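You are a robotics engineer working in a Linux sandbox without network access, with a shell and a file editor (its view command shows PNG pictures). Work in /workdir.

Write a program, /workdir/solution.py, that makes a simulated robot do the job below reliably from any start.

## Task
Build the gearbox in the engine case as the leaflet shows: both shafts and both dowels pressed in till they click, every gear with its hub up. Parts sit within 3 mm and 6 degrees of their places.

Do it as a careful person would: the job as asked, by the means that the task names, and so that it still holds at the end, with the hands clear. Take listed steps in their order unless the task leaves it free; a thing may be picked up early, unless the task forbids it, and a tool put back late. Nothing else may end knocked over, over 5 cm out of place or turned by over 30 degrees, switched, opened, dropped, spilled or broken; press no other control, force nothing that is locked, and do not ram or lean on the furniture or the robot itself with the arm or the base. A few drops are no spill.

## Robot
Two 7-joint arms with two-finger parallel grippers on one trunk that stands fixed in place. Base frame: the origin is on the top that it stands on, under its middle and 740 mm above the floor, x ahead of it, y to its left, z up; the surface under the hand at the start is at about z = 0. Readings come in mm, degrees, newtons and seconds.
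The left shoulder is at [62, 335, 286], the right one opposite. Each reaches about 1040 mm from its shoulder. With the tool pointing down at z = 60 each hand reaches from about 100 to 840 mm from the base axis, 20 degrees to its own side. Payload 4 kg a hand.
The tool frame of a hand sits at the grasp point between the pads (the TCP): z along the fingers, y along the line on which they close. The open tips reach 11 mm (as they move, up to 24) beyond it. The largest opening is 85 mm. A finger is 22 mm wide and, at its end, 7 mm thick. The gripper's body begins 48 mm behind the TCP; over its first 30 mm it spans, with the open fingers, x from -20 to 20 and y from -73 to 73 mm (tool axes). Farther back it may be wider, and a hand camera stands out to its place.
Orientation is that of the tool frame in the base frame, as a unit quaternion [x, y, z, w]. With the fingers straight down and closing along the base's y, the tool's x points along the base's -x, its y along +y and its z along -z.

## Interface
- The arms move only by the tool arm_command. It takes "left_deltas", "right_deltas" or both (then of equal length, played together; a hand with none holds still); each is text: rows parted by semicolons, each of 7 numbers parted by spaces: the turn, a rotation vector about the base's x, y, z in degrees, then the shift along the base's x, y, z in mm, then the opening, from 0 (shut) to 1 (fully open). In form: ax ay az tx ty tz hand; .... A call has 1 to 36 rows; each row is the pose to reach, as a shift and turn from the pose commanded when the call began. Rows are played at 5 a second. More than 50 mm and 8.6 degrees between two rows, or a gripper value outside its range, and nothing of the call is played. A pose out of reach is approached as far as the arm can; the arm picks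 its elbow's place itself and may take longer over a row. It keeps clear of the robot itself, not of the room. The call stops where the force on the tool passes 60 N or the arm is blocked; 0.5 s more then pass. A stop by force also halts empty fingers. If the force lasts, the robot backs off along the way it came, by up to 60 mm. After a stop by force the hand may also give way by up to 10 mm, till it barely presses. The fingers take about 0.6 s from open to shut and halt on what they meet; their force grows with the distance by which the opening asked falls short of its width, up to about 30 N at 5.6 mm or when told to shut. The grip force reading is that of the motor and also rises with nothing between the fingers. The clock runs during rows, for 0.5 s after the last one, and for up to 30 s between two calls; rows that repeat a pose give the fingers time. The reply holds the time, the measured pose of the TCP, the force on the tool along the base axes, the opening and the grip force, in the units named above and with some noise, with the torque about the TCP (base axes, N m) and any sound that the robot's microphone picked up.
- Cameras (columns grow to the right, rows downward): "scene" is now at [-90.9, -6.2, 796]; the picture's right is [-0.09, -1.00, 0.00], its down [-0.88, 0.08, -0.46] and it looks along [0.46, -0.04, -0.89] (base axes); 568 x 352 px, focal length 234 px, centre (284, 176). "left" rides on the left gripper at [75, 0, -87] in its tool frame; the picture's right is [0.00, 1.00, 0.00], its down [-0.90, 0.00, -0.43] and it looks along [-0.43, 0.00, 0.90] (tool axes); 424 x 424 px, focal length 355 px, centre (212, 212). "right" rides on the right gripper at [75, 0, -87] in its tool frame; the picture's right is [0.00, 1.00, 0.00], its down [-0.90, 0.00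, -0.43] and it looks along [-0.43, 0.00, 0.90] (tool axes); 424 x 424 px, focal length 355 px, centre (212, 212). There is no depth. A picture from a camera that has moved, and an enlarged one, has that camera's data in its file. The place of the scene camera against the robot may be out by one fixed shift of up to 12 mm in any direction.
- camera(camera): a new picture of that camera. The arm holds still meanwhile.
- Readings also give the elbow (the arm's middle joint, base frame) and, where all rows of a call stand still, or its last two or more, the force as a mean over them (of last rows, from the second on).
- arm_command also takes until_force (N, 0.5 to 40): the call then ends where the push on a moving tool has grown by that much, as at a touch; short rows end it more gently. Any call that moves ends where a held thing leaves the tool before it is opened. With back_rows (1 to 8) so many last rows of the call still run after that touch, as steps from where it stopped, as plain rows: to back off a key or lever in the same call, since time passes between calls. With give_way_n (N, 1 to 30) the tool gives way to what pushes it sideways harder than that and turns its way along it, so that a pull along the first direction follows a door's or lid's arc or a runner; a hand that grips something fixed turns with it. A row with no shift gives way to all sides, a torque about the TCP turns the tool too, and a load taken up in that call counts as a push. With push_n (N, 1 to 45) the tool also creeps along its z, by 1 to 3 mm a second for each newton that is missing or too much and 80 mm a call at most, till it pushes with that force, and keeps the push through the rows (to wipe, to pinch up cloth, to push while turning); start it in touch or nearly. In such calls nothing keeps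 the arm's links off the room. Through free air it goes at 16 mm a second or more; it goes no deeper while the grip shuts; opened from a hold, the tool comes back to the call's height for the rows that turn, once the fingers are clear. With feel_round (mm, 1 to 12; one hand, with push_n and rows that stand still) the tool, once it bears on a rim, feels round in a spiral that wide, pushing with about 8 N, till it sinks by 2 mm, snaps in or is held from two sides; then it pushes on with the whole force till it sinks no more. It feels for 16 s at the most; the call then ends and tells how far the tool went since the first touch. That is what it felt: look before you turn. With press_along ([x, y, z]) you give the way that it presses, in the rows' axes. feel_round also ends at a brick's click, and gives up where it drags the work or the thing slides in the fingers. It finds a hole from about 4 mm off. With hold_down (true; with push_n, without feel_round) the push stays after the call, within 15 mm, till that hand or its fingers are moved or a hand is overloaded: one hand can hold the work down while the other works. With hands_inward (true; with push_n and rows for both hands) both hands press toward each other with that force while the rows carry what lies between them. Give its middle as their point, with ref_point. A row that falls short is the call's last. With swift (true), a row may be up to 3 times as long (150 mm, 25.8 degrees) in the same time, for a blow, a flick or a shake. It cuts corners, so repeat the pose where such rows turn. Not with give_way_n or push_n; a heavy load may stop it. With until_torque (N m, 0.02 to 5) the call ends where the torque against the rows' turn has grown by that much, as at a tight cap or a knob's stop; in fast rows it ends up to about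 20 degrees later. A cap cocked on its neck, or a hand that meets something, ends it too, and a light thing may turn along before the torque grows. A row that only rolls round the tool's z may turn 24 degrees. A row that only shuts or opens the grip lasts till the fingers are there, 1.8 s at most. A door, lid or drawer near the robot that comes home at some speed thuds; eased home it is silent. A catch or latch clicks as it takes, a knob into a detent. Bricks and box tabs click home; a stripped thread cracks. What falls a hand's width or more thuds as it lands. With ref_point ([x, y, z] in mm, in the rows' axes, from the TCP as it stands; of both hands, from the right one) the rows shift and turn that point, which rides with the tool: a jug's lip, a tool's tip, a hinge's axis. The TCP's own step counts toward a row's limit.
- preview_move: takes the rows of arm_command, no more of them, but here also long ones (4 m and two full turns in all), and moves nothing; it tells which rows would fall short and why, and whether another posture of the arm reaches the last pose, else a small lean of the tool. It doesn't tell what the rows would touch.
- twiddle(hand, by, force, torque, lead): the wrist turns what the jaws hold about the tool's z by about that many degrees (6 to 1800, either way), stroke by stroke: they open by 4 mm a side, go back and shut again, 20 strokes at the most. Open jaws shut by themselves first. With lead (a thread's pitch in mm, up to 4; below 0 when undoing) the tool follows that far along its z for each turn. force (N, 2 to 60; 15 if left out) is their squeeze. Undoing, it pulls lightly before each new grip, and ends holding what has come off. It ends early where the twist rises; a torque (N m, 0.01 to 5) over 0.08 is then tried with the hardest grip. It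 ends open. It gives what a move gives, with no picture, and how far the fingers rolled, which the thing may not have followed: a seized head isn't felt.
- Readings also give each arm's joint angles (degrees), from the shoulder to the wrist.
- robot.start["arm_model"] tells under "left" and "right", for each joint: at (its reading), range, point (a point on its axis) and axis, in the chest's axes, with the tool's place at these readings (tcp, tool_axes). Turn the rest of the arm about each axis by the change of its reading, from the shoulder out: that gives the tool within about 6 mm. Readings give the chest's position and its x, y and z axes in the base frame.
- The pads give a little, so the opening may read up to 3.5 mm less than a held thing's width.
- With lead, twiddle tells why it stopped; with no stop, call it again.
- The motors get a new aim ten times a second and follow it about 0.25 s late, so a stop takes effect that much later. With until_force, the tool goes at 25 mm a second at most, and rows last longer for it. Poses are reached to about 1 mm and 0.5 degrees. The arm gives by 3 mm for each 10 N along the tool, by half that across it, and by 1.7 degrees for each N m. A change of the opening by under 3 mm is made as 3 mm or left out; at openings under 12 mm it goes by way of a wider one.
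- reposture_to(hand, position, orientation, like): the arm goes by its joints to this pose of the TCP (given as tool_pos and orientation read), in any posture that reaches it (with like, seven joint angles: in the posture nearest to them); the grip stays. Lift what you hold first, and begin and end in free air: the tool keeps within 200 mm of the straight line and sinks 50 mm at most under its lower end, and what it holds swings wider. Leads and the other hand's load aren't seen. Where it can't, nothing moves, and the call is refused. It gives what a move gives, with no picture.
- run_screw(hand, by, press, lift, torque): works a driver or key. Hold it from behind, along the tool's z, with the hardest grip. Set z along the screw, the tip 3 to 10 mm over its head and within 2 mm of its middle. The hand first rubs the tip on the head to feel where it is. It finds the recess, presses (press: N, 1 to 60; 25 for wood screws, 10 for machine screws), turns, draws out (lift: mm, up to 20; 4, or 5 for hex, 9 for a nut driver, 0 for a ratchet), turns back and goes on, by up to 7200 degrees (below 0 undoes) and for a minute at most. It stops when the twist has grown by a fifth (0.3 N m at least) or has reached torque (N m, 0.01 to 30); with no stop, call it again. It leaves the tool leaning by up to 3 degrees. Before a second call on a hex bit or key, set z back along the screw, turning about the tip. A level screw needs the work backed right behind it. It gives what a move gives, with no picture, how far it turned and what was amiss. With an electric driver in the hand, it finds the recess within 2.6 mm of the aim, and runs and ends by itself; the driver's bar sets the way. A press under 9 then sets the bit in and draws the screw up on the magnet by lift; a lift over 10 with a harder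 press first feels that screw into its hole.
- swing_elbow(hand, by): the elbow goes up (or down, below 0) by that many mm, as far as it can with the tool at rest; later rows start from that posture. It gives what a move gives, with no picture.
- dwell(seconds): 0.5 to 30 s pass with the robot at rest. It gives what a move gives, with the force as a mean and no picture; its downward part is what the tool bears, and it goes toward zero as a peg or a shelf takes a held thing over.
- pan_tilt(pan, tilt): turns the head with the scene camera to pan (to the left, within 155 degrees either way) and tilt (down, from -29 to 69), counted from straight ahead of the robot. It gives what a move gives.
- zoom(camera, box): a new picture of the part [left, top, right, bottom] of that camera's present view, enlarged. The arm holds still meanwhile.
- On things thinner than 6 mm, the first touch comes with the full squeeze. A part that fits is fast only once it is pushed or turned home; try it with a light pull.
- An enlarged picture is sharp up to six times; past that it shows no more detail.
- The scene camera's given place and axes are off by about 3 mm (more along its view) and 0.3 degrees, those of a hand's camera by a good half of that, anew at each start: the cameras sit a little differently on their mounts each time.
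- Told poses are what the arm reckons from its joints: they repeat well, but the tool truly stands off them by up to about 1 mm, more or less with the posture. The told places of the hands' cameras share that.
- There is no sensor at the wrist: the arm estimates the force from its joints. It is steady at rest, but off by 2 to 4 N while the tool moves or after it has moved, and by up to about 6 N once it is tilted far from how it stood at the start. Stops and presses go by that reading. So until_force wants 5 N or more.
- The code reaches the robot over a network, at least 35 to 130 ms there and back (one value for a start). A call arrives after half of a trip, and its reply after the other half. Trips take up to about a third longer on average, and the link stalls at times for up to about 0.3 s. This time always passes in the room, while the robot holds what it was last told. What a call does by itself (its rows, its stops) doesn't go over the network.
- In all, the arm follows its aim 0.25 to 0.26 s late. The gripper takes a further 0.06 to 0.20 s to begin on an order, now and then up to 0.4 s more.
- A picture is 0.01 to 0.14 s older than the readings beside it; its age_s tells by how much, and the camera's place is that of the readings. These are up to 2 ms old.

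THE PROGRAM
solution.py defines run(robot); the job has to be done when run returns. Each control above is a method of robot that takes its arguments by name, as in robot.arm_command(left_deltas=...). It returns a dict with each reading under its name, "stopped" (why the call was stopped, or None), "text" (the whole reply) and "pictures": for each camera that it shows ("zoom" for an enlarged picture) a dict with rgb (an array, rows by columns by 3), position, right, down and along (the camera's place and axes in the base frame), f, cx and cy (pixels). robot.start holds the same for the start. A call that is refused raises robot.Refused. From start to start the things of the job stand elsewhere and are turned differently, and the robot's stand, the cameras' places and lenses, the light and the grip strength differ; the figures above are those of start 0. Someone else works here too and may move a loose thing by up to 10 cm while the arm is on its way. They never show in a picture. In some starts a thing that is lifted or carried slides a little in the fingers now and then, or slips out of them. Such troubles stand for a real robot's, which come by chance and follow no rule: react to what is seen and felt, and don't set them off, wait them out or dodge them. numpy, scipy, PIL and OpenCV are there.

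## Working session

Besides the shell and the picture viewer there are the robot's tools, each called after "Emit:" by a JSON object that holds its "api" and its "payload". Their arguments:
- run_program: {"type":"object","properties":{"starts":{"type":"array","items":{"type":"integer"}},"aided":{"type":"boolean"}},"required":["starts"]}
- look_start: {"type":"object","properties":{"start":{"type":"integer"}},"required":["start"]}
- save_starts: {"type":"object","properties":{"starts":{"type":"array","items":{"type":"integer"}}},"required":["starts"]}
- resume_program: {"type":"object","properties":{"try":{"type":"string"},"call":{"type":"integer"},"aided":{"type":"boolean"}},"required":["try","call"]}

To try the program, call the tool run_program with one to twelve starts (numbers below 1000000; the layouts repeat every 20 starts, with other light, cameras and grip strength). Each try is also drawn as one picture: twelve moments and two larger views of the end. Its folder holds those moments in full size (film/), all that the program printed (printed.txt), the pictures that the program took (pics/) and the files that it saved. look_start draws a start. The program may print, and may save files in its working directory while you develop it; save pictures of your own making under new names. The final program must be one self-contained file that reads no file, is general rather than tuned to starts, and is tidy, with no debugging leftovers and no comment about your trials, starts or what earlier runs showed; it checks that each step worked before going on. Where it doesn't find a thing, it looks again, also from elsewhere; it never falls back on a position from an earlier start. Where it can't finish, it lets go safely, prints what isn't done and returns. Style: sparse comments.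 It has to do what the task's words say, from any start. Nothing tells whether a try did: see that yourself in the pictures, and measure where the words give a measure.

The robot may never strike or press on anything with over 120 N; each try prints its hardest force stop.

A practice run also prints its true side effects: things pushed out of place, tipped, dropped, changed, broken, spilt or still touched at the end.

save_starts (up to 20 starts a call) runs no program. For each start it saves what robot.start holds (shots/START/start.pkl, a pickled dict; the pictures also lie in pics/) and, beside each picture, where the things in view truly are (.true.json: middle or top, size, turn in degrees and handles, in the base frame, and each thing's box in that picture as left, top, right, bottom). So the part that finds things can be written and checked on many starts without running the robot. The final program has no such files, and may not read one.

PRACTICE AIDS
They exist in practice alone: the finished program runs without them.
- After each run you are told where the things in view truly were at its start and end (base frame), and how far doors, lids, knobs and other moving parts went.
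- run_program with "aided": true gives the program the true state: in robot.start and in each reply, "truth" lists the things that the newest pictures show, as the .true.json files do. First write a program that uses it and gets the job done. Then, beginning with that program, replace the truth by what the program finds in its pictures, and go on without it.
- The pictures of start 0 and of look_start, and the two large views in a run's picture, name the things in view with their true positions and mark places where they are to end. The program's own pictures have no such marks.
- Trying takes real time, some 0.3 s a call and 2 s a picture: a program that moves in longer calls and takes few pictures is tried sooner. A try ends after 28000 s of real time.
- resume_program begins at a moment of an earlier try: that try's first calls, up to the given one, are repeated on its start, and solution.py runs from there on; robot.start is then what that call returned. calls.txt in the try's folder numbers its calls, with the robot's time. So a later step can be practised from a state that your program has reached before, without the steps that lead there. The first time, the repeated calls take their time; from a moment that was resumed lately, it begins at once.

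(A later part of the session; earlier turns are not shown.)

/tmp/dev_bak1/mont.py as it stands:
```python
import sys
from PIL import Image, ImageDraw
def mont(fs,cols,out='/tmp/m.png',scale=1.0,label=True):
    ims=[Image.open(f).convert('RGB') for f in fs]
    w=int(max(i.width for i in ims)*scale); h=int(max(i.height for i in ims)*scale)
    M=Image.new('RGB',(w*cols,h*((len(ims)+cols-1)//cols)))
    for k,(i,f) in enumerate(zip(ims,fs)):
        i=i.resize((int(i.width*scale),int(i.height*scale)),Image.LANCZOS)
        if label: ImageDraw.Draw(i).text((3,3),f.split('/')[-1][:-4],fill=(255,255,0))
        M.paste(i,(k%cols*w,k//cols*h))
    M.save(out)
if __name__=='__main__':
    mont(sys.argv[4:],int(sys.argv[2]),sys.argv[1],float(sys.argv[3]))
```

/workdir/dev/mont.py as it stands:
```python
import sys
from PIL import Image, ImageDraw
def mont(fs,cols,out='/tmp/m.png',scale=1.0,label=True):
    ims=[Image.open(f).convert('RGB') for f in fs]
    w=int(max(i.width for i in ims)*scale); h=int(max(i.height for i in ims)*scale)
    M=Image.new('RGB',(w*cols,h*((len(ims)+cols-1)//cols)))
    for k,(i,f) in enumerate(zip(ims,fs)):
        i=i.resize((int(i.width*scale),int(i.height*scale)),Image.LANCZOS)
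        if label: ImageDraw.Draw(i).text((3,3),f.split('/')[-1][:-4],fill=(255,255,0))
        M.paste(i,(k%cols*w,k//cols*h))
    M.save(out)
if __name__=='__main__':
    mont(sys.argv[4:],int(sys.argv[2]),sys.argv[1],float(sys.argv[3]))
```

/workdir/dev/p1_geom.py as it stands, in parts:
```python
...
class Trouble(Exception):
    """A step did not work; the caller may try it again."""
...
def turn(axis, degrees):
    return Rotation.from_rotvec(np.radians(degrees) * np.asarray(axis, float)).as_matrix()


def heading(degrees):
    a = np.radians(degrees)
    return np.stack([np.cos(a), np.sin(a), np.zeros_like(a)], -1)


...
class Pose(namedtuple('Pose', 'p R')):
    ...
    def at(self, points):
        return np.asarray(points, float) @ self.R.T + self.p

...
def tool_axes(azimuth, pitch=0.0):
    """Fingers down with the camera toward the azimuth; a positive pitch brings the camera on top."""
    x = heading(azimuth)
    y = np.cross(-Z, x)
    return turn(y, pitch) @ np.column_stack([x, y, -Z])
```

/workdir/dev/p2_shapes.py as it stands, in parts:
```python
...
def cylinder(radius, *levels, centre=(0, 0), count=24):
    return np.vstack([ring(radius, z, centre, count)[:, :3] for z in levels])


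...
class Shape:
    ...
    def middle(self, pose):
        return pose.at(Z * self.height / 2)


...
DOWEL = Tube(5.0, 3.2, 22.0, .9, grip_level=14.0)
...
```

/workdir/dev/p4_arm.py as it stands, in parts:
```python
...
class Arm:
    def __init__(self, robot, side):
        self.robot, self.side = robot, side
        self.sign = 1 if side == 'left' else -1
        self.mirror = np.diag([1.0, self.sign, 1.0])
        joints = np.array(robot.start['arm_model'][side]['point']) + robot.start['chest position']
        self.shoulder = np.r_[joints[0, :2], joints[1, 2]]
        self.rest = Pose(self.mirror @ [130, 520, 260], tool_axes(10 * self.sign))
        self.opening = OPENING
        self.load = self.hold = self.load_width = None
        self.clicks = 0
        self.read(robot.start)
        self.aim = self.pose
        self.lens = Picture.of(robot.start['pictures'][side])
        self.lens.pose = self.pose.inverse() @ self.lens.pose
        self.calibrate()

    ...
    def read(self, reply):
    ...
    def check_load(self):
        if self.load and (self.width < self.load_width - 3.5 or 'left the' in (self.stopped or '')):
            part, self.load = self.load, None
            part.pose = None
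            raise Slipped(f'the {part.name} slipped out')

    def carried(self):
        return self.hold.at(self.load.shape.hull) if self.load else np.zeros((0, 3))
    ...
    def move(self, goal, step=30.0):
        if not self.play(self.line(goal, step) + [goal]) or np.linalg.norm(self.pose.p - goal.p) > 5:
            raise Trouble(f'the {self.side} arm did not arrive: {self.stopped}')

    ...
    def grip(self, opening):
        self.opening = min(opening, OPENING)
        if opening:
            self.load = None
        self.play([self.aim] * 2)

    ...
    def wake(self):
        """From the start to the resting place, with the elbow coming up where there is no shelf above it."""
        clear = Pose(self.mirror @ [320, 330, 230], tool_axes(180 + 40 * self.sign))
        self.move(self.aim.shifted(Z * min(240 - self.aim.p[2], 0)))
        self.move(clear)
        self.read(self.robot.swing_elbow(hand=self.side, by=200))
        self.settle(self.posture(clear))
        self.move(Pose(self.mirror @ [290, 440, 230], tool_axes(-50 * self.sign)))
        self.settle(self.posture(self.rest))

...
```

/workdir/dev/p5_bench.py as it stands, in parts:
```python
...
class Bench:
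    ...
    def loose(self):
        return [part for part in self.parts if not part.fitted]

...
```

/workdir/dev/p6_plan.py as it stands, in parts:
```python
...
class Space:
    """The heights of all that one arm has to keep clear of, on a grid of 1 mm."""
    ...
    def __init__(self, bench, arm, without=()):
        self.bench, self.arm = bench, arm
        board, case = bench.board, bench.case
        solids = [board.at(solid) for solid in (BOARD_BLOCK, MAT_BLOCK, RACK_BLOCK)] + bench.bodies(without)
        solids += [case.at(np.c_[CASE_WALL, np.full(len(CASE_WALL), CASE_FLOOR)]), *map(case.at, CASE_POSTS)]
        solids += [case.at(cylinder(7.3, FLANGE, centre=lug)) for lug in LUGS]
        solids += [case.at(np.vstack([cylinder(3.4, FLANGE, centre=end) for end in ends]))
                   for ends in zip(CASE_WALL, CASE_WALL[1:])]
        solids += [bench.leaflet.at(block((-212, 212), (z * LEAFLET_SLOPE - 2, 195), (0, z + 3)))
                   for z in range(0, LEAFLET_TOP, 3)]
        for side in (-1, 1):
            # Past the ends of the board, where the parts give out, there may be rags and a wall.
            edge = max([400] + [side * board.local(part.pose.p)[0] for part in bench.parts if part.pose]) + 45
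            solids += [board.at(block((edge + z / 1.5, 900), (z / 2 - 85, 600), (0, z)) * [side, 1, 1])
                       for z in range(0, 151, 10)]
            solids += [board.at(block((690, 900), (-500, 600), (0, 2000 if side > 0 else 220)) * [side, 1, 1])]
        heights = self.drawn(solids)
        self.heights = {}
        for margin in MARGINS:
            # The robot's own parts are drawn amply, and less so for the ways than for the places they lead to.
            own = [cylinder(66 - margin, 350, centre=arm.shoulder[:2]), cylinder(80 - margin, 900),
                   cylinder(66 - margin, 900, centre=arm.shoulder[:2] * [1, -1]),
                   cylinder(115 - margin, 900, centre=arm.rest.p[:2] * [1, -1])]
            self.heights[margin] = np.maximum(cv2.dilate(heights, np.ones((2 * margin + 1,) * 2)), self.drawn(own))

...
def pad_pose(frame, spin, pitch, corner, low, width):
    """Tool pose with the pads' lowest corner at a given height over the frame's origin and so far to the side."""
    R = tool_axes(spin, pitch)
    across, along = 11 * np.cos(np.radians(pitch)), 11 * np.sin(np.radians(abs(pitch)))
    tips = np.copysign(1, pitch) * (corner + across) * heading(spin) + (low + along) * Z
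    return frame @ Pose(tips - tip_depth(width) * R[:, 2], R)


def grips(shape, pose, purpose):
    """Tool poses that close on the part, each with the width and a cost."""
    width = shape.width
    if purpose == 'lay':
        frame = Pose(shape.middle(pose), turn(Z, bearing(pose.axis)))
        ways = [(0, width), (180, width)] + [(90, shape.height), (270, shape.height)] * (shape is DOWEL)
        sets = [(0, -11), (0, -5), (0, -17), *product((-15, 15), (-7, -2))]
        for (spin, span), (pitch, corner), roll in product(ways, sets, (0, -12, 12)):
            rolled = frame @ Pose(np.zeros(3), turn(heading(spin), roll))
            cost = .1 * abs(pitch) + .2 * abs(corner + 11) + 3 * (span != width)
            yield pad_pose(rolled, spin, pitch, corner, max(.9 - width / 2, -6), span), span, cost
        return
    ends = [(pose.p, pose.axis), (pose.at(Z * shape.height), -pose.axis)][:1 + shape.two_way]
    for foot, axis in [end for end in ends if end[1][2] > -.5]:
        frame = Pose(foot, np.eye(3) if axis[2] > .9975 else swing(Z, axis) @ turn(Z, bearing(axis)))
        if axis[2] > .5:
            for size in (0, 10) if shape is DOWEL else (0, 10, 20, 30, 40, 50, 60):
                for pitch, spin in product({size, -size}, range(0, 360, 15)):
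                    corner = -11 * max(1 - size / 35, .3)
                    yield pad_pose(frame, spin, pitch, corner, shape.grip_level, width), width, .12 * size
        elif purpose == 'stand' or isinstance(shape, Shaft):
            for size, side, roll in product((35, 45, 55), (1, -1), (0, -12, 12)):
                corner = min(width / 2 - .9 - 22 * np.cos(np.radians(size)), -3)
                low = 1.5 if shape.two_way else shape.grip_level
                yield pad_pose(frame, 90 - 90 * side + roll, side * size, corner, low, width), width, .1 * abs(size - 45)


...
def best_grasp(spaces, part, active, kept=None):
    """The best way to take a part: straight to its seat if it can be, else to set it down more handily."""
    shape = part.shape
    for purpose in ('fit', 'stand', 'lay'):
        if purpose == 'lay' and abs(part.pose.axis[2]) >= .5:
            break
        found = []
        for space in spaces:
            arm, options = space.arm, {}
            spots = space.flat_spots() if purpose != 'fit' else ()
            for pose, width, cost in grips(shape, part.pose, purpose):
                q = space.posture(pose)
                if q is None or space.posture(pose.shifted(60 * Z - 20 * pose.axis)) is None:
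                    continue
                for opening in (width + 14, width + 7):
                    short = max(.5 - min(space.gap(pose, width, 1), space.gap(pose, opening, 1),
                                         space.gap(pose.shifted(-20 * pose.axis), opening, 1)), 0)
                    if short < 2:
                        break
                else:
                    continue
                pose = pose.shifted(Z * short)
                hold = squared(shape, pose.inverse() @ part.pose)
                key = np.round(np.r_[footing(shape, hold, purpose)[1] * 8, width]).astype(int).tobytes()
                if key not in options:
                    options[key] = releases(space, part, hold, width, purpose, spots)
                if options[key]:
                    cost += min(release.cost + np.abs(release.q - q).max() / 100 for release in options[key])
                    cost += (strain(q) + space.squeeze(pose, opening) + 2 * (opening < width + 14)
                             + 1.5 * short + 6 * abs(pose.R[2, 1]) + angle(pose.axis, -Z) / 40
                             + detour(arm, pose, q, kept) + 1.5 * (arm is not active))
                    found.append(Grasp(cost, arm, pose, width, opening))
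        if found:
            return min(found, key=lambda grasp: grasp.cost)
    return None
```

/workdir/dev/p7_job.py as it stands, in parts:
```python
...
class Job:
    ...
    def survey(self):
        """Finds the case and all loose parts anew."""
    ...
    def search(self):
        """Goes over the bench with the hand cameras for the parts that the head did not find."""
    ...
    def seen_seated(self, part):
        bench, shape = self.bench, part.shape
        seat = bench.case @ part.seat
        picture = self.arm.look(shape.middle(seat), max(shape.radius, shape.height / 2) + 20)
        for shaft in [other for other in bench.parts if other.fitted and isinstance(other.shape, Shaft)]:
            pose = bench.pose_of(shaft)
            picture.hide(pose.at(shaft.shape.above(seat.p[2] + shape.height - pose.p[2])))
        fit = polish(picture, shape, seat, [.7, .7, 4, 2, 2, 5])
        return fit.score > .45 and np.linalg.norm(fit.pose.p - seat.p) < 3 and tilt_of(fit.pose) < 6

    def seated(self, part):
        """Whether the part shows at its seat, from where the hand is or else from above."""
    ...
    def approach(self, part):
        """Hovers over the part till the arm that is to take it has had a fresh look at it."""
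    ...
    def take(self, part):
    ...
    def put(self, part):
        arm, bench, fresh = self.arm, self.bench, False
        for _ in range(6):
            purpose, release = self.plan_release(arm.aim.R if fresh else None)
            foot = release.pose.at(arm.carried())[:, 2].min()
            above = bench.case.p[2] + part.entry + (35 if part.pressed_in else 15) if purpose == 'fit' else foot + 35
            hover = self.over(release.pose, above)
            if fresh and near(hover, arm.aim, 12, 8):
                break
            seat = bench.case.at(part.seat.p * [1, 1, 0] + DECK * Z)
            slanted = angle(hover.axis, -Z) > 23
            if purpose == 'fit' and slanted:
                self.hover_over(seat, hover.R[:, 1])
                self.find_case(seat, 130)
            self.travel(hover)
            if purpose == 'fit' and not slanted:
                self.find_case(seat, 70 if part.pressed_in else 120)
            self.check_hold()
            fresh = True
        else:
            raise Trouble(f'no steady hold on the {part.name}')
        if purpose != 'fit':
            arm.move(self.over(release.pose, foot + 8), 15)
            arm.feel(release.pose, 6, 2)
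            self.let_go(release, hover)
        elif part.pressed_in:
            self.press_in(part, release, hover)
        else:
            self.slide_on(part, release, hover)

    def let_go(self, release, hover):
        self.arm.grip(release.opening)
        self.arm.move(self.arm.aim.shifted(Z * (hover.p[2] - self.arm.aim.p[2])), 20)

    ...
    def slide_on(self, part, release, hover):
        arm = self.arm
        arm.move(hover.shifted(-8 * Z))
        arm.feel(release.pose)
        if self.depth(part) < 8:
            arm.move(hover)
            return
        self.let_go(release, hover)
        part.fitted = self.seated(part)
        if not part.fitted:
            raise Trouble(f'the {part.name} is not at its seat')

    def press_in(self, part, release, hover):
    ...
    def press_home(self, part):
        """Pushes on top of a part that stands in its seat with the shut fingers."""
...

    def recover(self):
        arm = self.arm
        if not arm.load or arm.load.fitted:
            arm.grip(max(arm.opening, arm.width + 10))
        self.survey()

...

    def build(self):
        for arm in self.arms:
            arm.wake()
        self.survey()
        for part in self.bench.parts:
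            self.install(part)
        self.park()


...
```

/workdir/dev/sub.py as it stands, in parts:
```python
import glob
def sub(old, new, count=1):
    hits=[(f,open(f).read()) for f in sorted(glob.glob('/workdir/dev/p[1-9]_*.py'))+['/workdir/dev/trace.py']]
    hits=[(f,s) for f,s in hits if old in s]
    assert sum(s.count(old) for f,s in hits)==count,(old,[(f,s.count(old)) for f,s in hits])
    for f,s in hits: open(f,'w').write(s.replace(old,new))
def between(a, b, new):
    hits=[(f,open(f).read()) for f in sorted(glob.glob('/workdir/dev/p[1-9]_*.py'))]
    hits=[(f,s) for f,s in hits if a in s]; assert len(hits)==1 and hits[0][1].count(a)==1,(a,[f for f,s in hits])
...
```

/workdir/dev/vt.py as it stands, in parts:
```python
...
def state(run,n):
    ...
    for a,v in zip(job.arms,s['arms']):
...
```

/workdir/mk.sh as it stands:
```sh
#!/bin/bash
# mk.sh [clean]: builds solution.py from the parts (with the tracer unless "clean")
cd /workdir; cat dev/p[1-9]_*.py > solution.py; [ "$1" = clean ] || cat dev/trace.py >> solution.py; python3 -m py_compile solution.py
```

```bash
cd /workdir && cat > /tmp/e.py <<'EOF'
exec(open('/workdir/dev/sub.py').read())
sub("self.rest = Pose(self.mirror @ [130, 520, 260], tool_axes(10 * self.sign))","self.rest = Pose(self.mirror @ [150, 475, 280], tool_axes(20 * self.sign))")
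sub("cylinder(115 - margin, 900, centre=arm.rest.p[:2] * [1, -1])]","cylinder(97 - margin, 900, centre=arm.rest.at(15 * X)[:2] * [1, -1])]")
sub("self.move(Pose(self.mirror @ [290, 440, 230], tool_axes(-50 * self.sign)))","self.move(Pose(self.mirror @ [290, 400, 230], tool_axes(-50 * self.sign)))")
EOF
python3 /tmp/e.py; ./mk.sh; (python3 /tmp/b4.py 0 1 2 3 4 5 6 7 8 9 > /tmp/o1.txt 2>&1 &  python3 /tmp/b4.py 10 11 12 13 14 15 16 17 18 19 > /tmp/o2.txt 2>&1; wait); cat /tmp/o1.txt /tmp/o2.txt | grep -E "NONE|[lr]1[0-9]|\*"; python3 dev/mont.py /tmp/m.png 3 1 runs/021_start11/o342* runs/021_start11/o360* runs/021_start7/o*check_hold* 2>/dev/null; ls runs/021_start11/o3[3-4]*; python3 dev/mont.py /tmp/m.png 3 1 runs/021_start11/o342* runs/021_start11/o360*
```

```text
4  r5 l5 l5 l3 l5/p10 r4 l5/p10 r10/p30
5  r6 l5 l5 l4/p10 l12/p50 r7/p10 l5/p10
6  r6/p10 l11/p20 r10/p20 r3 l5 r4 r3/p10 r4
7  r5 r4 r3 r3 r10/p40 r2 l5/p10 r4
9  r5 l5 l4 l3 r10/p30 r6/p20 r2 r3
10  l11/p40 l3 l3 l3 l3 r5/p10 r4 r4/p10
11  r5 r4 r3 r3 l12/p40 r4 r5/p20 r5
12  r5 l6 l11/p40 l9/p30 l3 r7/p20 r3/p10 r3
13  r5 r4 r3 r4 l11/p30 r4 l3 r7/p10
16  r10/p40 l7 l4 l3 l3 r4 r2 r3
runs/021_start11/o331_find_case.jpg
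runs/021_start11/o332_check_hold.jpg
runs/021_start11/o342_spot.jpg
```

View /tmp/m.png

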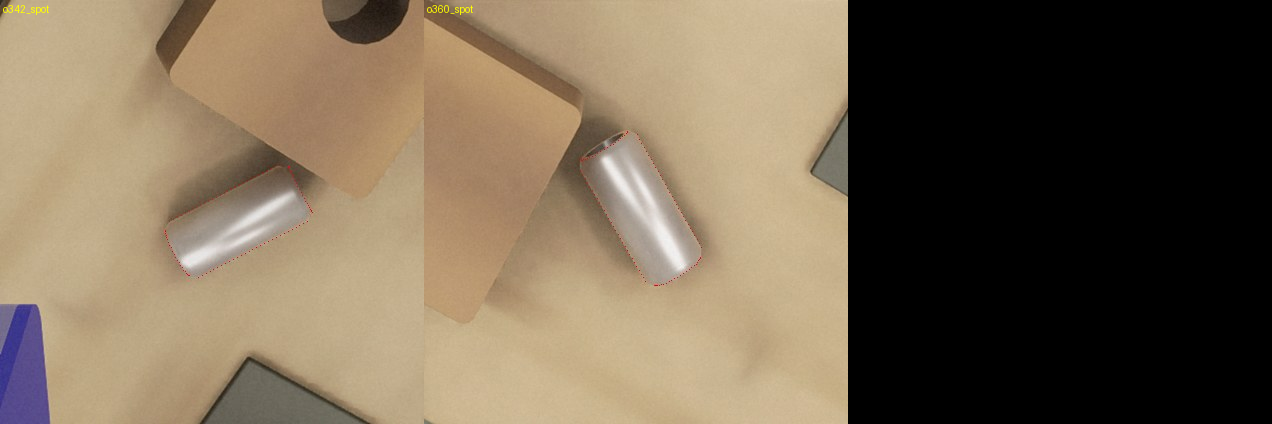

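```bash
cd /workdir && cat > /tmp/e.py <<'EOF'
exec(open('/workdir/dev/sub.py').read())
between("        sets = [(0, -11), (0, -5)","        return\n    ends",'''        for (spin, span), pitch, roll in product(ways, (0, -15, 15, -30, 30), (0, -12, 12)):
            rolled = frame @ Pose(np.zeros(3), turn(heading(spin), roll))
            last = 4 if shape is DOWEL and span == width else -4
            for corner, side in product(range(-11, last + 1, 5), (1,) if pitch else (1, -1)):
                cost = .1 * abs(pitch) + .2 * abs(corner + 11 - abs(pitch) / 4) + 3 * (span != width)
                yield pad_pose(rolled, spin, pitch or side * .01, corner, max(.9 - width / 2, -6), span), span, cost
''')
sub("                for opening in (width + 14, width + 7):","                for opening in (width + 14, width + 7, width + 4):")
sub("2 * (opening < width + 14)","40 / (opening - width)")
between("    def recover(self):","    def build(self):",'''    def recover(self, part):
        """Lets go of what is not held, and finds out how things stand."""
        arm = self.arm
        if not arm.load:
            arm.grip(max(arm.opening, arm.width + 10))
            by_seat = np.linalg.norm((arm.aim.p - self.bench.case.at(part.seat.p))[:2]) < 80
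            if by_seat and not part.fitted and not part.pose and self.seated(part):
                part.fitted = not part.pressed_in
                if part.pressed_in:
                    self.press_home(part)
        self.survey()

    def install(self, part):
        for _ in range(12):
            try:
                if self.trouble:
                    self.recover(part)
                self.trouble = None
                if not all(loose.pose for loose in self.bench.loose()):
                    self.search()
                if not part.fitted and not self.arm.load:
                    self.take(part)
                if not part.fitted:
                    self.put(part)
            except Trouble as trouble:
                self.trouble = trouble
            if part.fitted:
                return
        raise self.trouble or Trouble(f'the {part.name} does not go on')

''')
sub('''        shape = part.shape
        grasp = self.approach(part)
''','''        shape = part.shape
        if not part.pose:
            raise Trouble(f'the {part.name} cannot be found')
        grasp = self.approach(part)
''')
sub('''        self.let_go(release, hover)
        part.fitted = self.seated(part)
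''','''        self.let_go(release, hover)
        part.pose = None
        part.fitted = self.seated(part)
''')
sub('''        if not part.fitted:
            self.press_home(part)
''','''        part.pose = None
        if not part.fitted:
            self.press_home(part)
''')
sub("np.linalg.norm(fit.pose.p - seat.p) < 3 and","np.linalg.norm(fit.pose.p - seat.p) < 3 + 3 * part.pressed_in and")
EOF
python3 /tmp/e.py; ./mk.sh; cat > /tmp/b8.py <<'EOF'
exec(open('/workdir/dev/vt.py').read())
job=state('021_start11',342); b=job.bench; part=b.parts[11]; t=time.time()
g=best_grasp([Space(b,a,[part]) for a in job.arms],part,job.arm); print(time.time()-t,g and (g.cost,g.arm.side,g.pose.p,g.pose.axis,g.width,g.opening), DOWEL.middle(part.pose))
EOF
python3 /tmp/b8.py
```

```text
0.9354510307312012 (np.float64(25.119755063985835), 'left', array([ 386.65, -172.99,   39.13]), array([-0.22, -0.74, -0.63]), 10.0, 14.0) [ 382.47 -190.34   17.88]
```

Emit:
{"api": "run_program", "payload": {"starts": [10,11,13,14,15,16,17,18,19], "aided": true}}

```text
start 10: the program ran to its end; ended at 571 s after 336 calls; force stops 0; side effects: none; picture: runs/022_start10/film.png
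truly, at the start (base frame, mm): largest silver gear middle [194.0, 416.0, 14.0], turned -166.0 degrees; small black gear middle [366.0, -44.0, 20.0], turned 77.0 degrees; large silver gear middle [367.0, 342.0, 20.0], turned 32.0 degrees; middle black gear middle [177.0, -195.0, 8.0], turned -22.0 degrees; small silver gear middle [467.0, 8.0, 20.0], turned 98.0 degrees; large black gear middle [197.0, 84.0, 8.0], turned 83.0 degrees; smallest silver gear middle [183.0, 323.0, 8.0], turned -14.0 degrees; bronze bush middle [298.0, -233.0, 18.0], turned 85.0 degrees; black main shaft middle [440.0, -80.0, 71.0], turned -90.0 degrees; silver countershaft middle [440.0, -140.0, 71.0], turned -90.0 degrees; hollow dowel middle [416.0, 24.0, 19.0], turned -85.0 degrees; hollow dowel middle [507.0, 175.0, 5.0], turned -47.0 degrees; gearbox leaflet middle [625.0, 110.0, 133.0], turned -90.0 degrees; left engine case middle [321.0, 110.0, 27.0], turned -90.0 degrees; gearbox parts board middle [350.0, 110.0, 15.0], turned -90.0 degrees; orange shop t-shirt middle [408.0, 683.0, 44.0], its own corners (two of the hem, then the upper outer ends) [[400.0, 777.0, 3.0], [426.0, 673.0, 2.0], [279.0, 764.0, 12.0], [467.0, 752.0, 1.0]], the middle of its top edge [376.0, 573.0, 5.0], 12% lying open
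truly, at the end (base frame, mm): largest silver gear middle [325.0, 47.0, 44.0], turned 134.0 degrees; large silver gear middle [325.0, 47.0, 60.0], turned 19.0 degrees; small silver gear middle [325.0, 47.0, 76.0], turned 37.0 degrees; large black gear middle [325.0, 88.0, 92.0], turned 173.0 degrees; smallest silver gear middle [325.0, 47.0, 92.0], turned -90.0 degrees; black main shaft middle [325.0, 88.0, 75.0], turned -44.0 degrees; hollow dowel middle [368.0, 14.0, 41.0], turned -177.0 degrees; orange shop t-shirt middle [408.0, 683.0, 44.0], its own corners (two of the hem, then the upper outer ends) [[400.0, 777.0, 3.0], [426.0, 673.0, 2.0], [279.0, 764.0, 12.0], [467.0, 752.0, 1.0]], the middle of its top edge [376.0, 573.0, 5.0], 12% lying open
fitted 12, 336 calls, sim 571 s, real 411 s ['238:first dowel is not between fingers']

start 11: the program ran to its end; ended at 367 s after 230 calls; force stops 0; side effects: none; picture: runs/022_start11/film.png
truly, at the start (base frame, mm): largest silver gear middle [153.0, 183.0, 16.0], turned -11.0 degrees; small black gear middle [429.0, -122.0, 20.0], turned 14.0 degrees; large silver gear middle [418.0, 202.0, 20.0], turned -14.0 degrees; middle black gear middle [153.0, -327.0, 14.0], turned -57.0 degrees; small silver gear middle [295.0, 157.0, 20.0], turned -172.0 degrees; large black gear middle [148.0, 12.0, 14.0], turned -152.0 degrees; smallest silver gear middle [192.0, 294.0, 20.0], turned -18.0 degrees; bronze bush middle [439.0, -320.0, 12.0], turned -21.0 degrees; black main shaft middle [390.0, -230.0, 71.0], turned -90.0 degrees; silver countershaft middle [390.0, -290.0, 71.0], turned -90.0 degrees; hollow dowel middle [382.0, -190.0, 17.0], turned -30.0 degrees; gearbox leaflet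 middle [575.0, -40.0, 133.0], turned -90.0 degrees; left engine case middle [271.0, -40.0, 27.0], turned -90.0 degrees; gearbox parts board middle [300.0, -40.0, 15.0], turned -90.0 degrees; orange shop t-shirt middle [357.0, 533.0, 44.0], its own corners (two of the hem, then the upper outer ends) [[349.0, 627.0, 3.0], [376.0, 523.0, 2.0], [229.0, 614.0, 12.0], [417.0, 602.0, 1.0]], the middle of its top edge [326.0, 423.0, 5.0], 12% lying open
truly, at the end (base frame, mm): largest silver gear middle [276.0, -103.0, 44.0], turned -100.0 degrees; large silver gear middle [275.0, -103.0, 60.0], turned 47.0 degrees; small silver gear middle [276.0, -103.0, 76.0], turned 158.0 degrees; large black gear middle [275.0, -62.0, 92.0], turned -65.0 degrees; smallest silver gear middle [275.0, -103.0, 92.0], turned 27.0 degrees; bronze bush middle [440.0, -320.0, 12.0], turned -21.0 degrees; black main shaft middle [275.0, -62.0, 75.0], turned -60.0 degrees; silver countershaft middle [276.0, -103.0, 75.0], turned -75.0 degrees; orange shop t-shirt middle [357.0, 533.0, 44.0], its own corners (two of the hem, then the upper outer ends) [[349.0, 627.0, 3.0], [376.0, 523.0, 2.0], [229.0, 614.0, 12.0], [417.0, 602.0, 1.0]], the middle of its top edge [326.0, 423.0, 5.0], 12% lying open
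SystemError: too many troubles
fitted 9, 230 calls, sim 367 s, real 312 s ['211:no free way for right arm', '222:no free way for right arm', '230:no free way for right arm']

start 13: the program ran to its end; ended at 571 s after 385 calls; force stops 0; side effects: none; picture: runs/022_start13/film.png
truly, at the start (base frame, mm): largest silver gear middle [230.0, 222.0, 20.0], turned 82.0 degrees; small black gear middle [473.0, -137.0, 20.0], turned -142.0 degrees; large silver gear middle [432.0, 219.0, 20.0], turned 101.0 degrees; middle black gear middle [211.0, -322.0, 16.0], turned -54.0 degrees; small silver gear middle [434.0, 62.0, 21.0], turned 167.0 degrees; large black gear middle [174.0, -119.0, 8.0], turned 80.0 degrees; smallest silver gear middle [237.0, 294.0, 20.0], turned 159.0 degrees; bronze bush middle [297.0, -424.0, 6.0], turned 25.0 degrees; black main shaft middle [440.0, -230.0, 71.0], turned -90.0 degrees; silver countershaft middle [440.0, -290.0, 71.0], turned -90.0 degrees; hollow dowel middle [404.0, 117.0, 17.0], turned 135.0 degrees; hollow dowel middle [468.0, 119.0, 17.0], turned 177.0 degrees; left engine case middle [321.0, -40.0, 27.0], turned -90.0 degrees; gearbox parts board middle [350.0, -40.0, 15.0], turned -90.0 degrees; gearbox leaflet middle [628.0, -20.0, 133.0], turned -89.0 degrees
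truly, at the end (base frame, mm): largest silver gear middle [325.0, -103.0, 44.0], turned 65.0 degrees; small black gear middle [325.0, -62.0, 60.0], turned -142.0 degrees; large silver gear middle [325.0, -103.0, 60.0], turned 24.0 degrees; small silver gear middle [325.0, -103.0, 76.0], turned -149.0 degrees; large black gear middle [325.0, -62.0, 92.0], turned 140.0 degrees; smallest silver gear middle [325.0, -103.0, 92.0], turned -170.0 degrees; bronze bush middle [309.0, 199.0, 18.0], turned 26.0 degrees; black main shaft middle [325.0, -62.0, 75.0], turned -61.0 degrees; silver countershaft middle [325.0, -103.0, 75.0], turned -45.0 degrees; hollow dowel middle [404.0, 117.0, 17.0], turned 135.0 degrees; hollow dowel middle [468.0, 119.0, 17.0], turned 177.0 degrees; left engine case middle [321.0, -40.0, 27.0], turned -90.0 degrees; gearbox parts board middle [350.0, -40.0, 15.0], turned -90.0 degrees; orange shop t-shirt middle [407.0, 533.0, 44.0], its own corners (two of the hem, then the upper outer ends) [[399.0, 627.0, 3.0], [426.0, 523.0, 2.0], [279.0, 614.0, 12.0], [467.0, 602.0, 1.0]], the middle of its top edge [376.0, 423.0, 5.0], 12% lying open; gearbox leaflet middle [628.0, -20.0, 133.0], turned -89.0 degrees
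Stopped: the bronze bush does not go on. Not fitted: bronze bush, first dowel, second dowel
fitted 9, 385 calls, sim 571 s, real 436 s ['385:bronze bush does not go on']

start 14: the program ran to its end; ended at 721 s after 431 calls; force stops 0; side effects: none; picture: runs/022_start14/film.png
truly, at the start (base frame, mm): largest silver gear middle [198.0, 143.0, 15.0], turned -63.0 degrees; small black gear middle [479.0, -144.0, 20.0], turned -23.0 degrees; large silver gear middle [308.0, 282.0, 20.0], turned 82.0 degrees; middle black gear middle [176.0, -304.0, 8.0], turned -49.0 degrees; small silver gear middle [456.0, 118.0, 20.0], turned 33.0 degrees; large black gear middle [238.0, -202.0, 20.0], turned -124.0 degrees; smallest silver gear middle [203.0, 254.0, 14.0], turned 128.0 degrees; bronze bush middle [301.0, -431.0, 6.0], turned 45.0 degrees; black main shaft middle [440.0, -230.0, 71.0], turned -90.0 degrees; silver countershaft middle [440.0, -290.0, 71.0], turned -90.0 degrees; hollow dowel middle [498.0, -192.0, 5.0], turned 151.0 degrees; hollow dowel middle [439.0, 49.0, 17.0], turned 139.0 degrees; left engine case middle [321.0, -40.0, 27.0], turned -90.0 degrees; gearbox parts board middle [350.0, -40.0, 15.0], turned -90.0 degrees; gearbox leaflet middle [629.0, -18.0, 133.0], turned -91.0 degrees
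truly, at the end (base frame, mm): largest silver gear middle [325.0, -103.0, 44.0], turned -152.0 degrees; small black gear middle [325.0, -62.0, 60.0], turned 10.0 degrees; large silver gear middle [325.0, -103.0, 60.0], turned 86.0 degrees; small silver gear middle [325.0, -103.0, 76.0], turned 51.0 degrees; large black gear middle [325.0, -62.0, 92.0], turned -94.0 degrees; smallest silver gear middle [325.0, -103.0, 92.0], turned 69.0 degrees; black main shaft middle [325.0, -62.0, 75.0], turned -76.0 degrees; hollow dowel middle [291.0, 46.0, 41.0], turned -53.0 degrees; hollow dowel middle [368.0, -137.0, 41.0], turned -180.0 degrees; orange shop t-shirt middle [408.0, 533.0, 44.0], its own corners (two of the hem, then the upper outer ends) [[400.0, 627.0, 3.0], [426.0, 523.0, 2.0], [279.0, 614.0, 12.0], [467.0, 602.0, 1.0]], the middle of its top edge [376.0, 423.0, 5.0], 12% lying open
fitted 12, 430 calls, sim 721 s, real 489 s ['126:small silver gear slipped out', '337:first dowel slipped out']

start 15: the program ran to its end; ended at 587 s after 335 calls; force stops 0; side effects: none; picture: runs/022_start15/film.png
truly, at the start (base frame, mm): largest silver gear middle [246.0, 279.0, 20.0], turned -178.0 degrees; small black gear middle [472.0, -74.0, 20.0], turned -35.0 degrees; large silver gear middle [371.0, 417.0, 18.0], turned 98.0 degrees; middle black gear middle [256.0, -263.0, 20.0], turned -176.0 degrees; small silver gear middle [487.0, 148.0, 17.0], turned 16.0 degrees; large black gear middle [205.0, -13.0, 15.0], turned 164.0 degrees; smallest silver gear middle [204.0, 186.0, 14.0], turned 57.0 degrees; bronze bush middle [394.0, -201.0, 18.0], turned -164.0 degrees; black main shaft middle [440.0, -130.0, 71.0], turned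 -90.0 degrees; silver countershaft middle [440.0, -190.0, 71.0], turned -90.0 degrees; hollow dowel middle [489.0, 16.0, 5.0], turned -162.0 degrees; hollow dowel middle [341.0, 201.0, 18.0], turned -1.0 degrees; gearbox leaflet middle [625.0, 60.0, 133.0], turned -90.0 degrees; left engine case middle [321.0, 60.0, 27.0], turned -90.0 degrees; gearbox parts board middle [350.0, 60.0, 15.0], turned -90.0 degrees
truly, at the end (base frame, mm): largest silver gear middle [325.0, -3.0, 44.0], turned -161.0 degrees; small black gear middle [325.0, 38.0, 60.0], turned -8.0 degrees; large silver gear middle [325.0, -3.0, 60.0], turned 74.0 degrees; small silver gear middle [325.0, -3.0, 76.0], turned -46.0 degrees; large black gear middle [325.0, 38.0, 92.0], turned 61.0 degrees; smallest silver gear middle [325.0, -3.0, 92.0], turned -35.0 degrees; black main shaft middle [325.0, 38.0, 75.0], turned -44.0 degrees; hollow dowel middle [489.0, 16.0, 5.0], turned -162.0 degrees; hollow dowel middle [291.0, 147.0, 41.0], turned 129.0 degrees; gearbox leaflet middle [625.0, 60.0, 133.0], turned -90.0 degrees; gearbox parts board middle [350.0, 60.0, 15.0], turned -90.0 degrees; left engine case middle [321.0, 60.0, 27.0], turned -90.0 degrees
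SystemError: too many troubles
fitted 11, 335 calls, sim 587 s, real 400 s ['302:no way to take second dowel', '318:no way to take second dowel', '335:no way to take second dowel']

start 16: the program ran to its end; ended at 574 s after 336 calls; force stops 0; side effects: none; picture: runs/022_start16/film.png
truly, at the start (base frame, mm): largest silver gear middle [213.0, 366.0, 18.0], turned -88.0 degrees; small black gear middle [454.0, -16.0, 20.0], turned 44.0 degrees; large silver gear middle [422.0, 424.0, 16.0], turned 99.0 degrees; middle black gear middle [244.0, -270.0, 20.0], turned 43.0 degrees; small silver gear middle [444.0, 275.0, 20.0], turned 70.0 degrees; large black gear middle [190.0, 36.0, 8.0], turned -127.0 degrees; smallest silver gear middle [188.0, 186.0, 8.0], turned -170.0 degrees; bronze bush middle [401.0, -267.0, 18.0], turned -117.0 degrees; black main shaft middle [440.0, -130.0, 71.0], turned -90.0 degrees; silver countershaft middle [440.0, -190.0, 71.0], turned -90.0 degrees; hollow dowel middle [431.0, 169.0, 17.0], turned 168.0 degrees; hollow dowel middle [477.0, -167.0, 17.0], turned -112.0 degrees; left engine case middle [321.0, 60.0, 27.0], turned -90.0 degrees; gearbox leaflet middle [615.0, 55.0, 133.0], turned -90.0 degrees; gearbox parts board middle [350.0, 60.0, 15.0], turned -90.0 degrees
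truly, at the end (base frame, mm): largest silver gear middle [325.0, -3.0, 44.0], turned -87.0 degrees; small black gear middle [325.0, 38.0, 60.0], turned 19.0 degrees; large silver gear middle [325.0, -3.0, 60.0], turned 86.0 degrees; small silver gear middle [325.0, -3.0, 76.0], turned 25.0 degrees; large black gear middle [325.0, 38.0, 92.0], turned 143.0 degrees; smallest silver gear middle [325.0, -3.0, 92.0], turned 100.0 degrees; black main shaft middle [325.0, 38.0, 75.0], turned -45.0 degrees; hollow dowel middle [291.0, 147.0, 41.0], turned 73.0 degrees; hollow dowel middle [368.0, -36.0, 41.0], turned -54.0 degrees; orange shop t-shirt middle [407.0, 633.0, 44.0], its own corners (two of the hem, then the upper outer ends) [[399.0, 727.0, 3.0], [426.0, 623.0, 2.0], [279.0, 714.0, 12.0], [467.0, 702.0, 1.0]], the middle of its top edge [375.0, 523.0, 5.0], 12% lying open
fitted 12, 336 calls, sim 574 s, real 410 s ['243:first dowel has been moved']

start 17: the program ran to its end; ended at 94 s after 45 calls; force stops 0; side effects: gb main is still touched; picture: runs/022_start17/film.png
truly, at the start (base frame, mm): largest silver gear middle [196.0, 332.0, 15.0], turned -67.0 degrees; small black gear middle [387.0, -125.0, 20.0], turned -11.0 degrees; large silver gear middle [449.0, 409.0, 20.0], turned 75.0 degrees; middle black gear middle [245.0, -266.0, 20.0], turned -80.0 degrees; small silver gear middle [447.0, 172.0, 20.0], turned -84.0 degrees; large black gear middle [202.0, -105.0, 14.0], turned 71.0 degrees; smallest silver gear middle [242.0, 217.0, 20.0], turned 98.0 degrees; bronze bush middle [360.0, -254.0, 18.0], turned 88.0 degrees; black main shaft middle [440.0, -130.0, 71.0], turned -90.0 degrees; silver countershaft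 middle [440.0, -190.0, 71.0], turned -90.0 degrees; hollow dowel middle [392.0, -166.0, 17.0], turned -10.0 degrees; hollow dowel middle [468.0, -52.0, 17.0], turned 104.0 degrees; gearbox leaflet middle [609.0, 140.0, 133.0], turned -92.0 degrees; left engine case middle [321.0, 60.0, 27.0], turned -90.0 degrees; gearbox parts board middle [350.0, 60.0, 15.0], turned -90.0 degrees
truly, at the end (base frame, mm): largest silver gear middle [196.0, 332.0, 15.0], turned -67.0 degrees; small black gear middle [387.0, -125.0, 20.0], turned -11.0 degrees; large silver gear middle [449.0, 409.0, 20.0], turned 75.0 degrees; middle black gear middle [245.0, -266.0, 20.0], turned -80.0 degrees; small silver gear middle [447.0, 172.0, 20.0], turned -84.0 degrees; large black gear middle [202.0, -105.0, 14.0], turned 71.0 degrees; smallest silver gear middle [242.0, 217.0, 20.0], turned 98.0 degrees; bronze bush middle [360.0, -254.0, 18.0], turned 88.0 degrees; black main shaft middle [324.0, 41.0, 130.0], turned -70.0 degrees; silver countershaft middle [440.0, -190.0, 71.0], turned -90.0 degrees; left engine case middle [321.0, 60.0, 27.0], turned -90.0 degrees; gearbox parts board middle [350.0, 60.0, 15.0], turned -90.0 degrees; gearbox leaflet middle [609.0, 140.0, 133.0], turned -92.0 degrees; orange shop t-shirt middle [408.0, 633.0, 44.0], its own corners (two of the hem, then the upper outer ends) [[400.0, 727.0, 3.0], [426.0, 623.0, 2.0], [279.0, 714.0, 12.0], [467.0, 702.0, 1.0]], the middle of its top edge [376.0, 523.0, 5.0], 12% lying open
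SystemError: too many troubles
fitted 0, 45 calls, sim 94 s, real 111 s ['43:right arm did not arrive: None', '44:right arm did not arrive: None', '45:right arm did not arrive: None']

start 18: the program ran to its end; ended at 667 s after 392 calls; force stops 0; side effects: none; picture: runs/022_start18/film.png
truly, at the start (base frame, mm): largest silver gear middle [133.0, 94.0, 8.0], turned 89.0 degrees; small black gear middle [336.0, -205.0, 20.0], turned -117.0 degrees; large silver gear middle [294.0, 284.0, 20.0], turned 123.0 degrees; middle black gear middle [213.0, -361.0, 20.0], turned -105.0 degrees; small silver gear middle [389.0, 42.0, 20.0], turned -95.0 degrees; large black gear middle [146.0, -215.0, 8.0], turned -166.0 degrees; smallest silver gear middle [226.0, 195.0, 20.0], turned -138.0 degrees; bronze bush middle [354.0, -417.0, 6.0], turned 80.0 degrees; black main shaft middle [390.0, -230.0, 71.0], turned -90.0 degrees; silver countershaft middle [390.0, -290.0, 71.0], turned -90.0 degrees; hollow dowel middle [438.0, 58.0, 5.0], turned -164.0 degrees; hollow dowel middle [454.0, 161.0, 5.0], turned 63.0 degrees; left engine case middle [271.0, -40.0, 27.0], turned -90.0 degrees; gearbox parts board middle [300.0, -40.0, 15.0], turned -90.0 degrees; gearbox leaflet middle [575.0, -40.0, 133.0], turned -90.0 degrees
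truly, at the end (base frame, mm): largest silver gear middle [275.0, -103.0, 44.0], turned 54.0 degrees; large silver gear middle [275.0, -103.0, 60.0], turned 32.0 degrees; small silver gear middle [275.0, -103.0, 76.0], turned -125.0 degrees; large black gear middle [276.0, -62.0, 92.0], turned -76.0 degrees; smallest silver gear middle [276.0, -103.0, 92.0], turned -123.0 degrees; bronze bush middle [275.0, -103.0, 105.0], turned 80.0 degrees; black main shaft middle [275.0, -62.0, 75.0], turned -60.0 degrees; silver countershaft middle [275.0, -103.0, 75.0], turned -69.0 degrees; hollow dowel middle [318.0, -136.0, 41.0], turned -127.0 degrees; hollow dowel middle [241.0, 47.0, 41.0], turned 83.0 degrees; orange shop t-shirt middle [358.0, 533.0, 44.0], its own corners (two of the hem, then the upper outer ends) [[350.0, 627.0, 3.0], [376.0, 523.0, 2.0], [229.0, 614.0, 12.0], [417.0, 602.0, 1.0]], the middle of its top edge [326.0, 423.0, 5.0], 12% lying open
fitted 12, 392 calls, sim 667 s, real 463 s ['94:large silver gear slipped out', '114:large silver gear has been moved']

start 19: the program ran to its end; ended at 534 s after 305 calls; force stops 0; side effects: none; picture: runs/022_start19/film.png
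truly, at the start (base frame, mm): largest silver gear middle [208.0, 175.0, 20.0], turned -15.0 degrees; small black gear middle [446.0, -137.0, 8.0], turned 51.0 degrees; large silver gear middle [253.0, 274.0, 20.0], turned 116.0 degrees; middle black gear middle [191.0, -313.0, 20.0], turned -18.0 degrees; small silver gear middle [354.0, 164.0, 20.0], turned 73.0 degrees; large black gear middle [134.0, -133.0, 8.0], turned 170.0 degrees; smallest silver gear middle [142.0, 252.0, 8.0], turned 105.0 degrees; bronze bush middle [418.0, -365.0, 18.0], turned 115.0 degrees; black main shaft middle [390.0, -230.0, 71.0], turned -90.0 degrees; silver countershaft middle [390.0, -290.0, 71.0], turned -90.0 degrees; hollow dowel middle [407.0, -164.0, 17.0], turned 49.0 degrees; hollow dowel middle [444.0, 122.0, 5.0], turned -107.0 degrees; gearbox leaflet middle [575.0, -40.0, 133.0], turned -90.0 degrees; gearbox parts board middle [300.0, -40.0, 15.0], turned -90.0 degrees; left engine case middle [271.0, -40.0, 27.0], turned -90.0 degrees
truly, at the end (base frame, mm): largest silver gear middle [275.0, -103.0, 44.0], turned -19.0 degrees; small black gear middle [275.0, -62.0, 60.0], turned -36.0 degrees; large silver gear middle [275.0, -103.0, 60.0], turned 144.0 degrees; middle black gear middle [275.0, -62.0, 76.0], turned 42.0 degrees; small silver gear middle [275.0, -103.0, 76.0], turned 58.0 degrees; large black gear middle [275.0, -62.0, 92.0], turned -115.0 degrees; smallest silver gear middle [275.0, -103.0, 92.0], turned 15.0 degrees; black main shaft middle [275.0, -62.0, 75.0], turned -61.0 degrees; hollow dowel middle [241.0, 47.0, 41.0], turned 167.0 degrees; hollow dowel middle [444.0, 122.0, 5.0], turned -107.0 degrees; left engine case middle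 [271.0, -40.0, 27.0], turned -90.0 degrees; gearbox parts board middle [300.0, -40.0, 15.0], turned -90.0 degrees; orange shop t-shirt middle [357.0, 533.0, 44.0], its own corners (two of the hem, then the upper outer ends) [[349.0, 627.0, 3.0], [376.0, 523.0, 2.0], [229.0, 614.0, 12.0], [417.0, 602.0, 1.0]], the middle of its top edge [326.0, 423.0, 5.0], 12% lying open; gearbox leaflet middle [575.0, -40.0, 133.0], turned -90.0 degrees
SystemError: too many troubles
fitted 10, 305 calls, sim 534 s, real 386 s ['293:first dowel did not click', '299:first dowel did not click', '305:first dowel did not click']
```

```bash
cd /workdir; ls; wc -l dev/*.py solution.py; cat mk.sh
```

```text
__pycache__
an.sh
dev
layouts.txt
lg.sh
mk.sh
pics
runs
shots
solution.py
start0
    33 dev/base.py
     8 dev/dbg.py
    97 dev/kin.py
    46 dev/meas.py
    13 dev/mont.py
    77 dev/p1_geom.py
   217 dev/p2_shapes.py
   188 dev/p3_vision.py
   192 dev/p4_arm.py
   186 dev/p5_bench.py
   249 dev/p6_plan.py
   378 dev/p7_job.py
    10 dev/sub.py
   100 dev/trace.py
    47 dev/vt.py
  1587 solution.py
  3428 total
#!/bin/bash
# mk.sh [clean]: builds solution.py from the parts (with the tracer unless "clean")
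cd /workdir; cat dev/p[1-9]_*.py > solution.py; [ "$1" = clean ] || cat dev/trace.py >> solution.py; python3 -m py_compile solution.py
```

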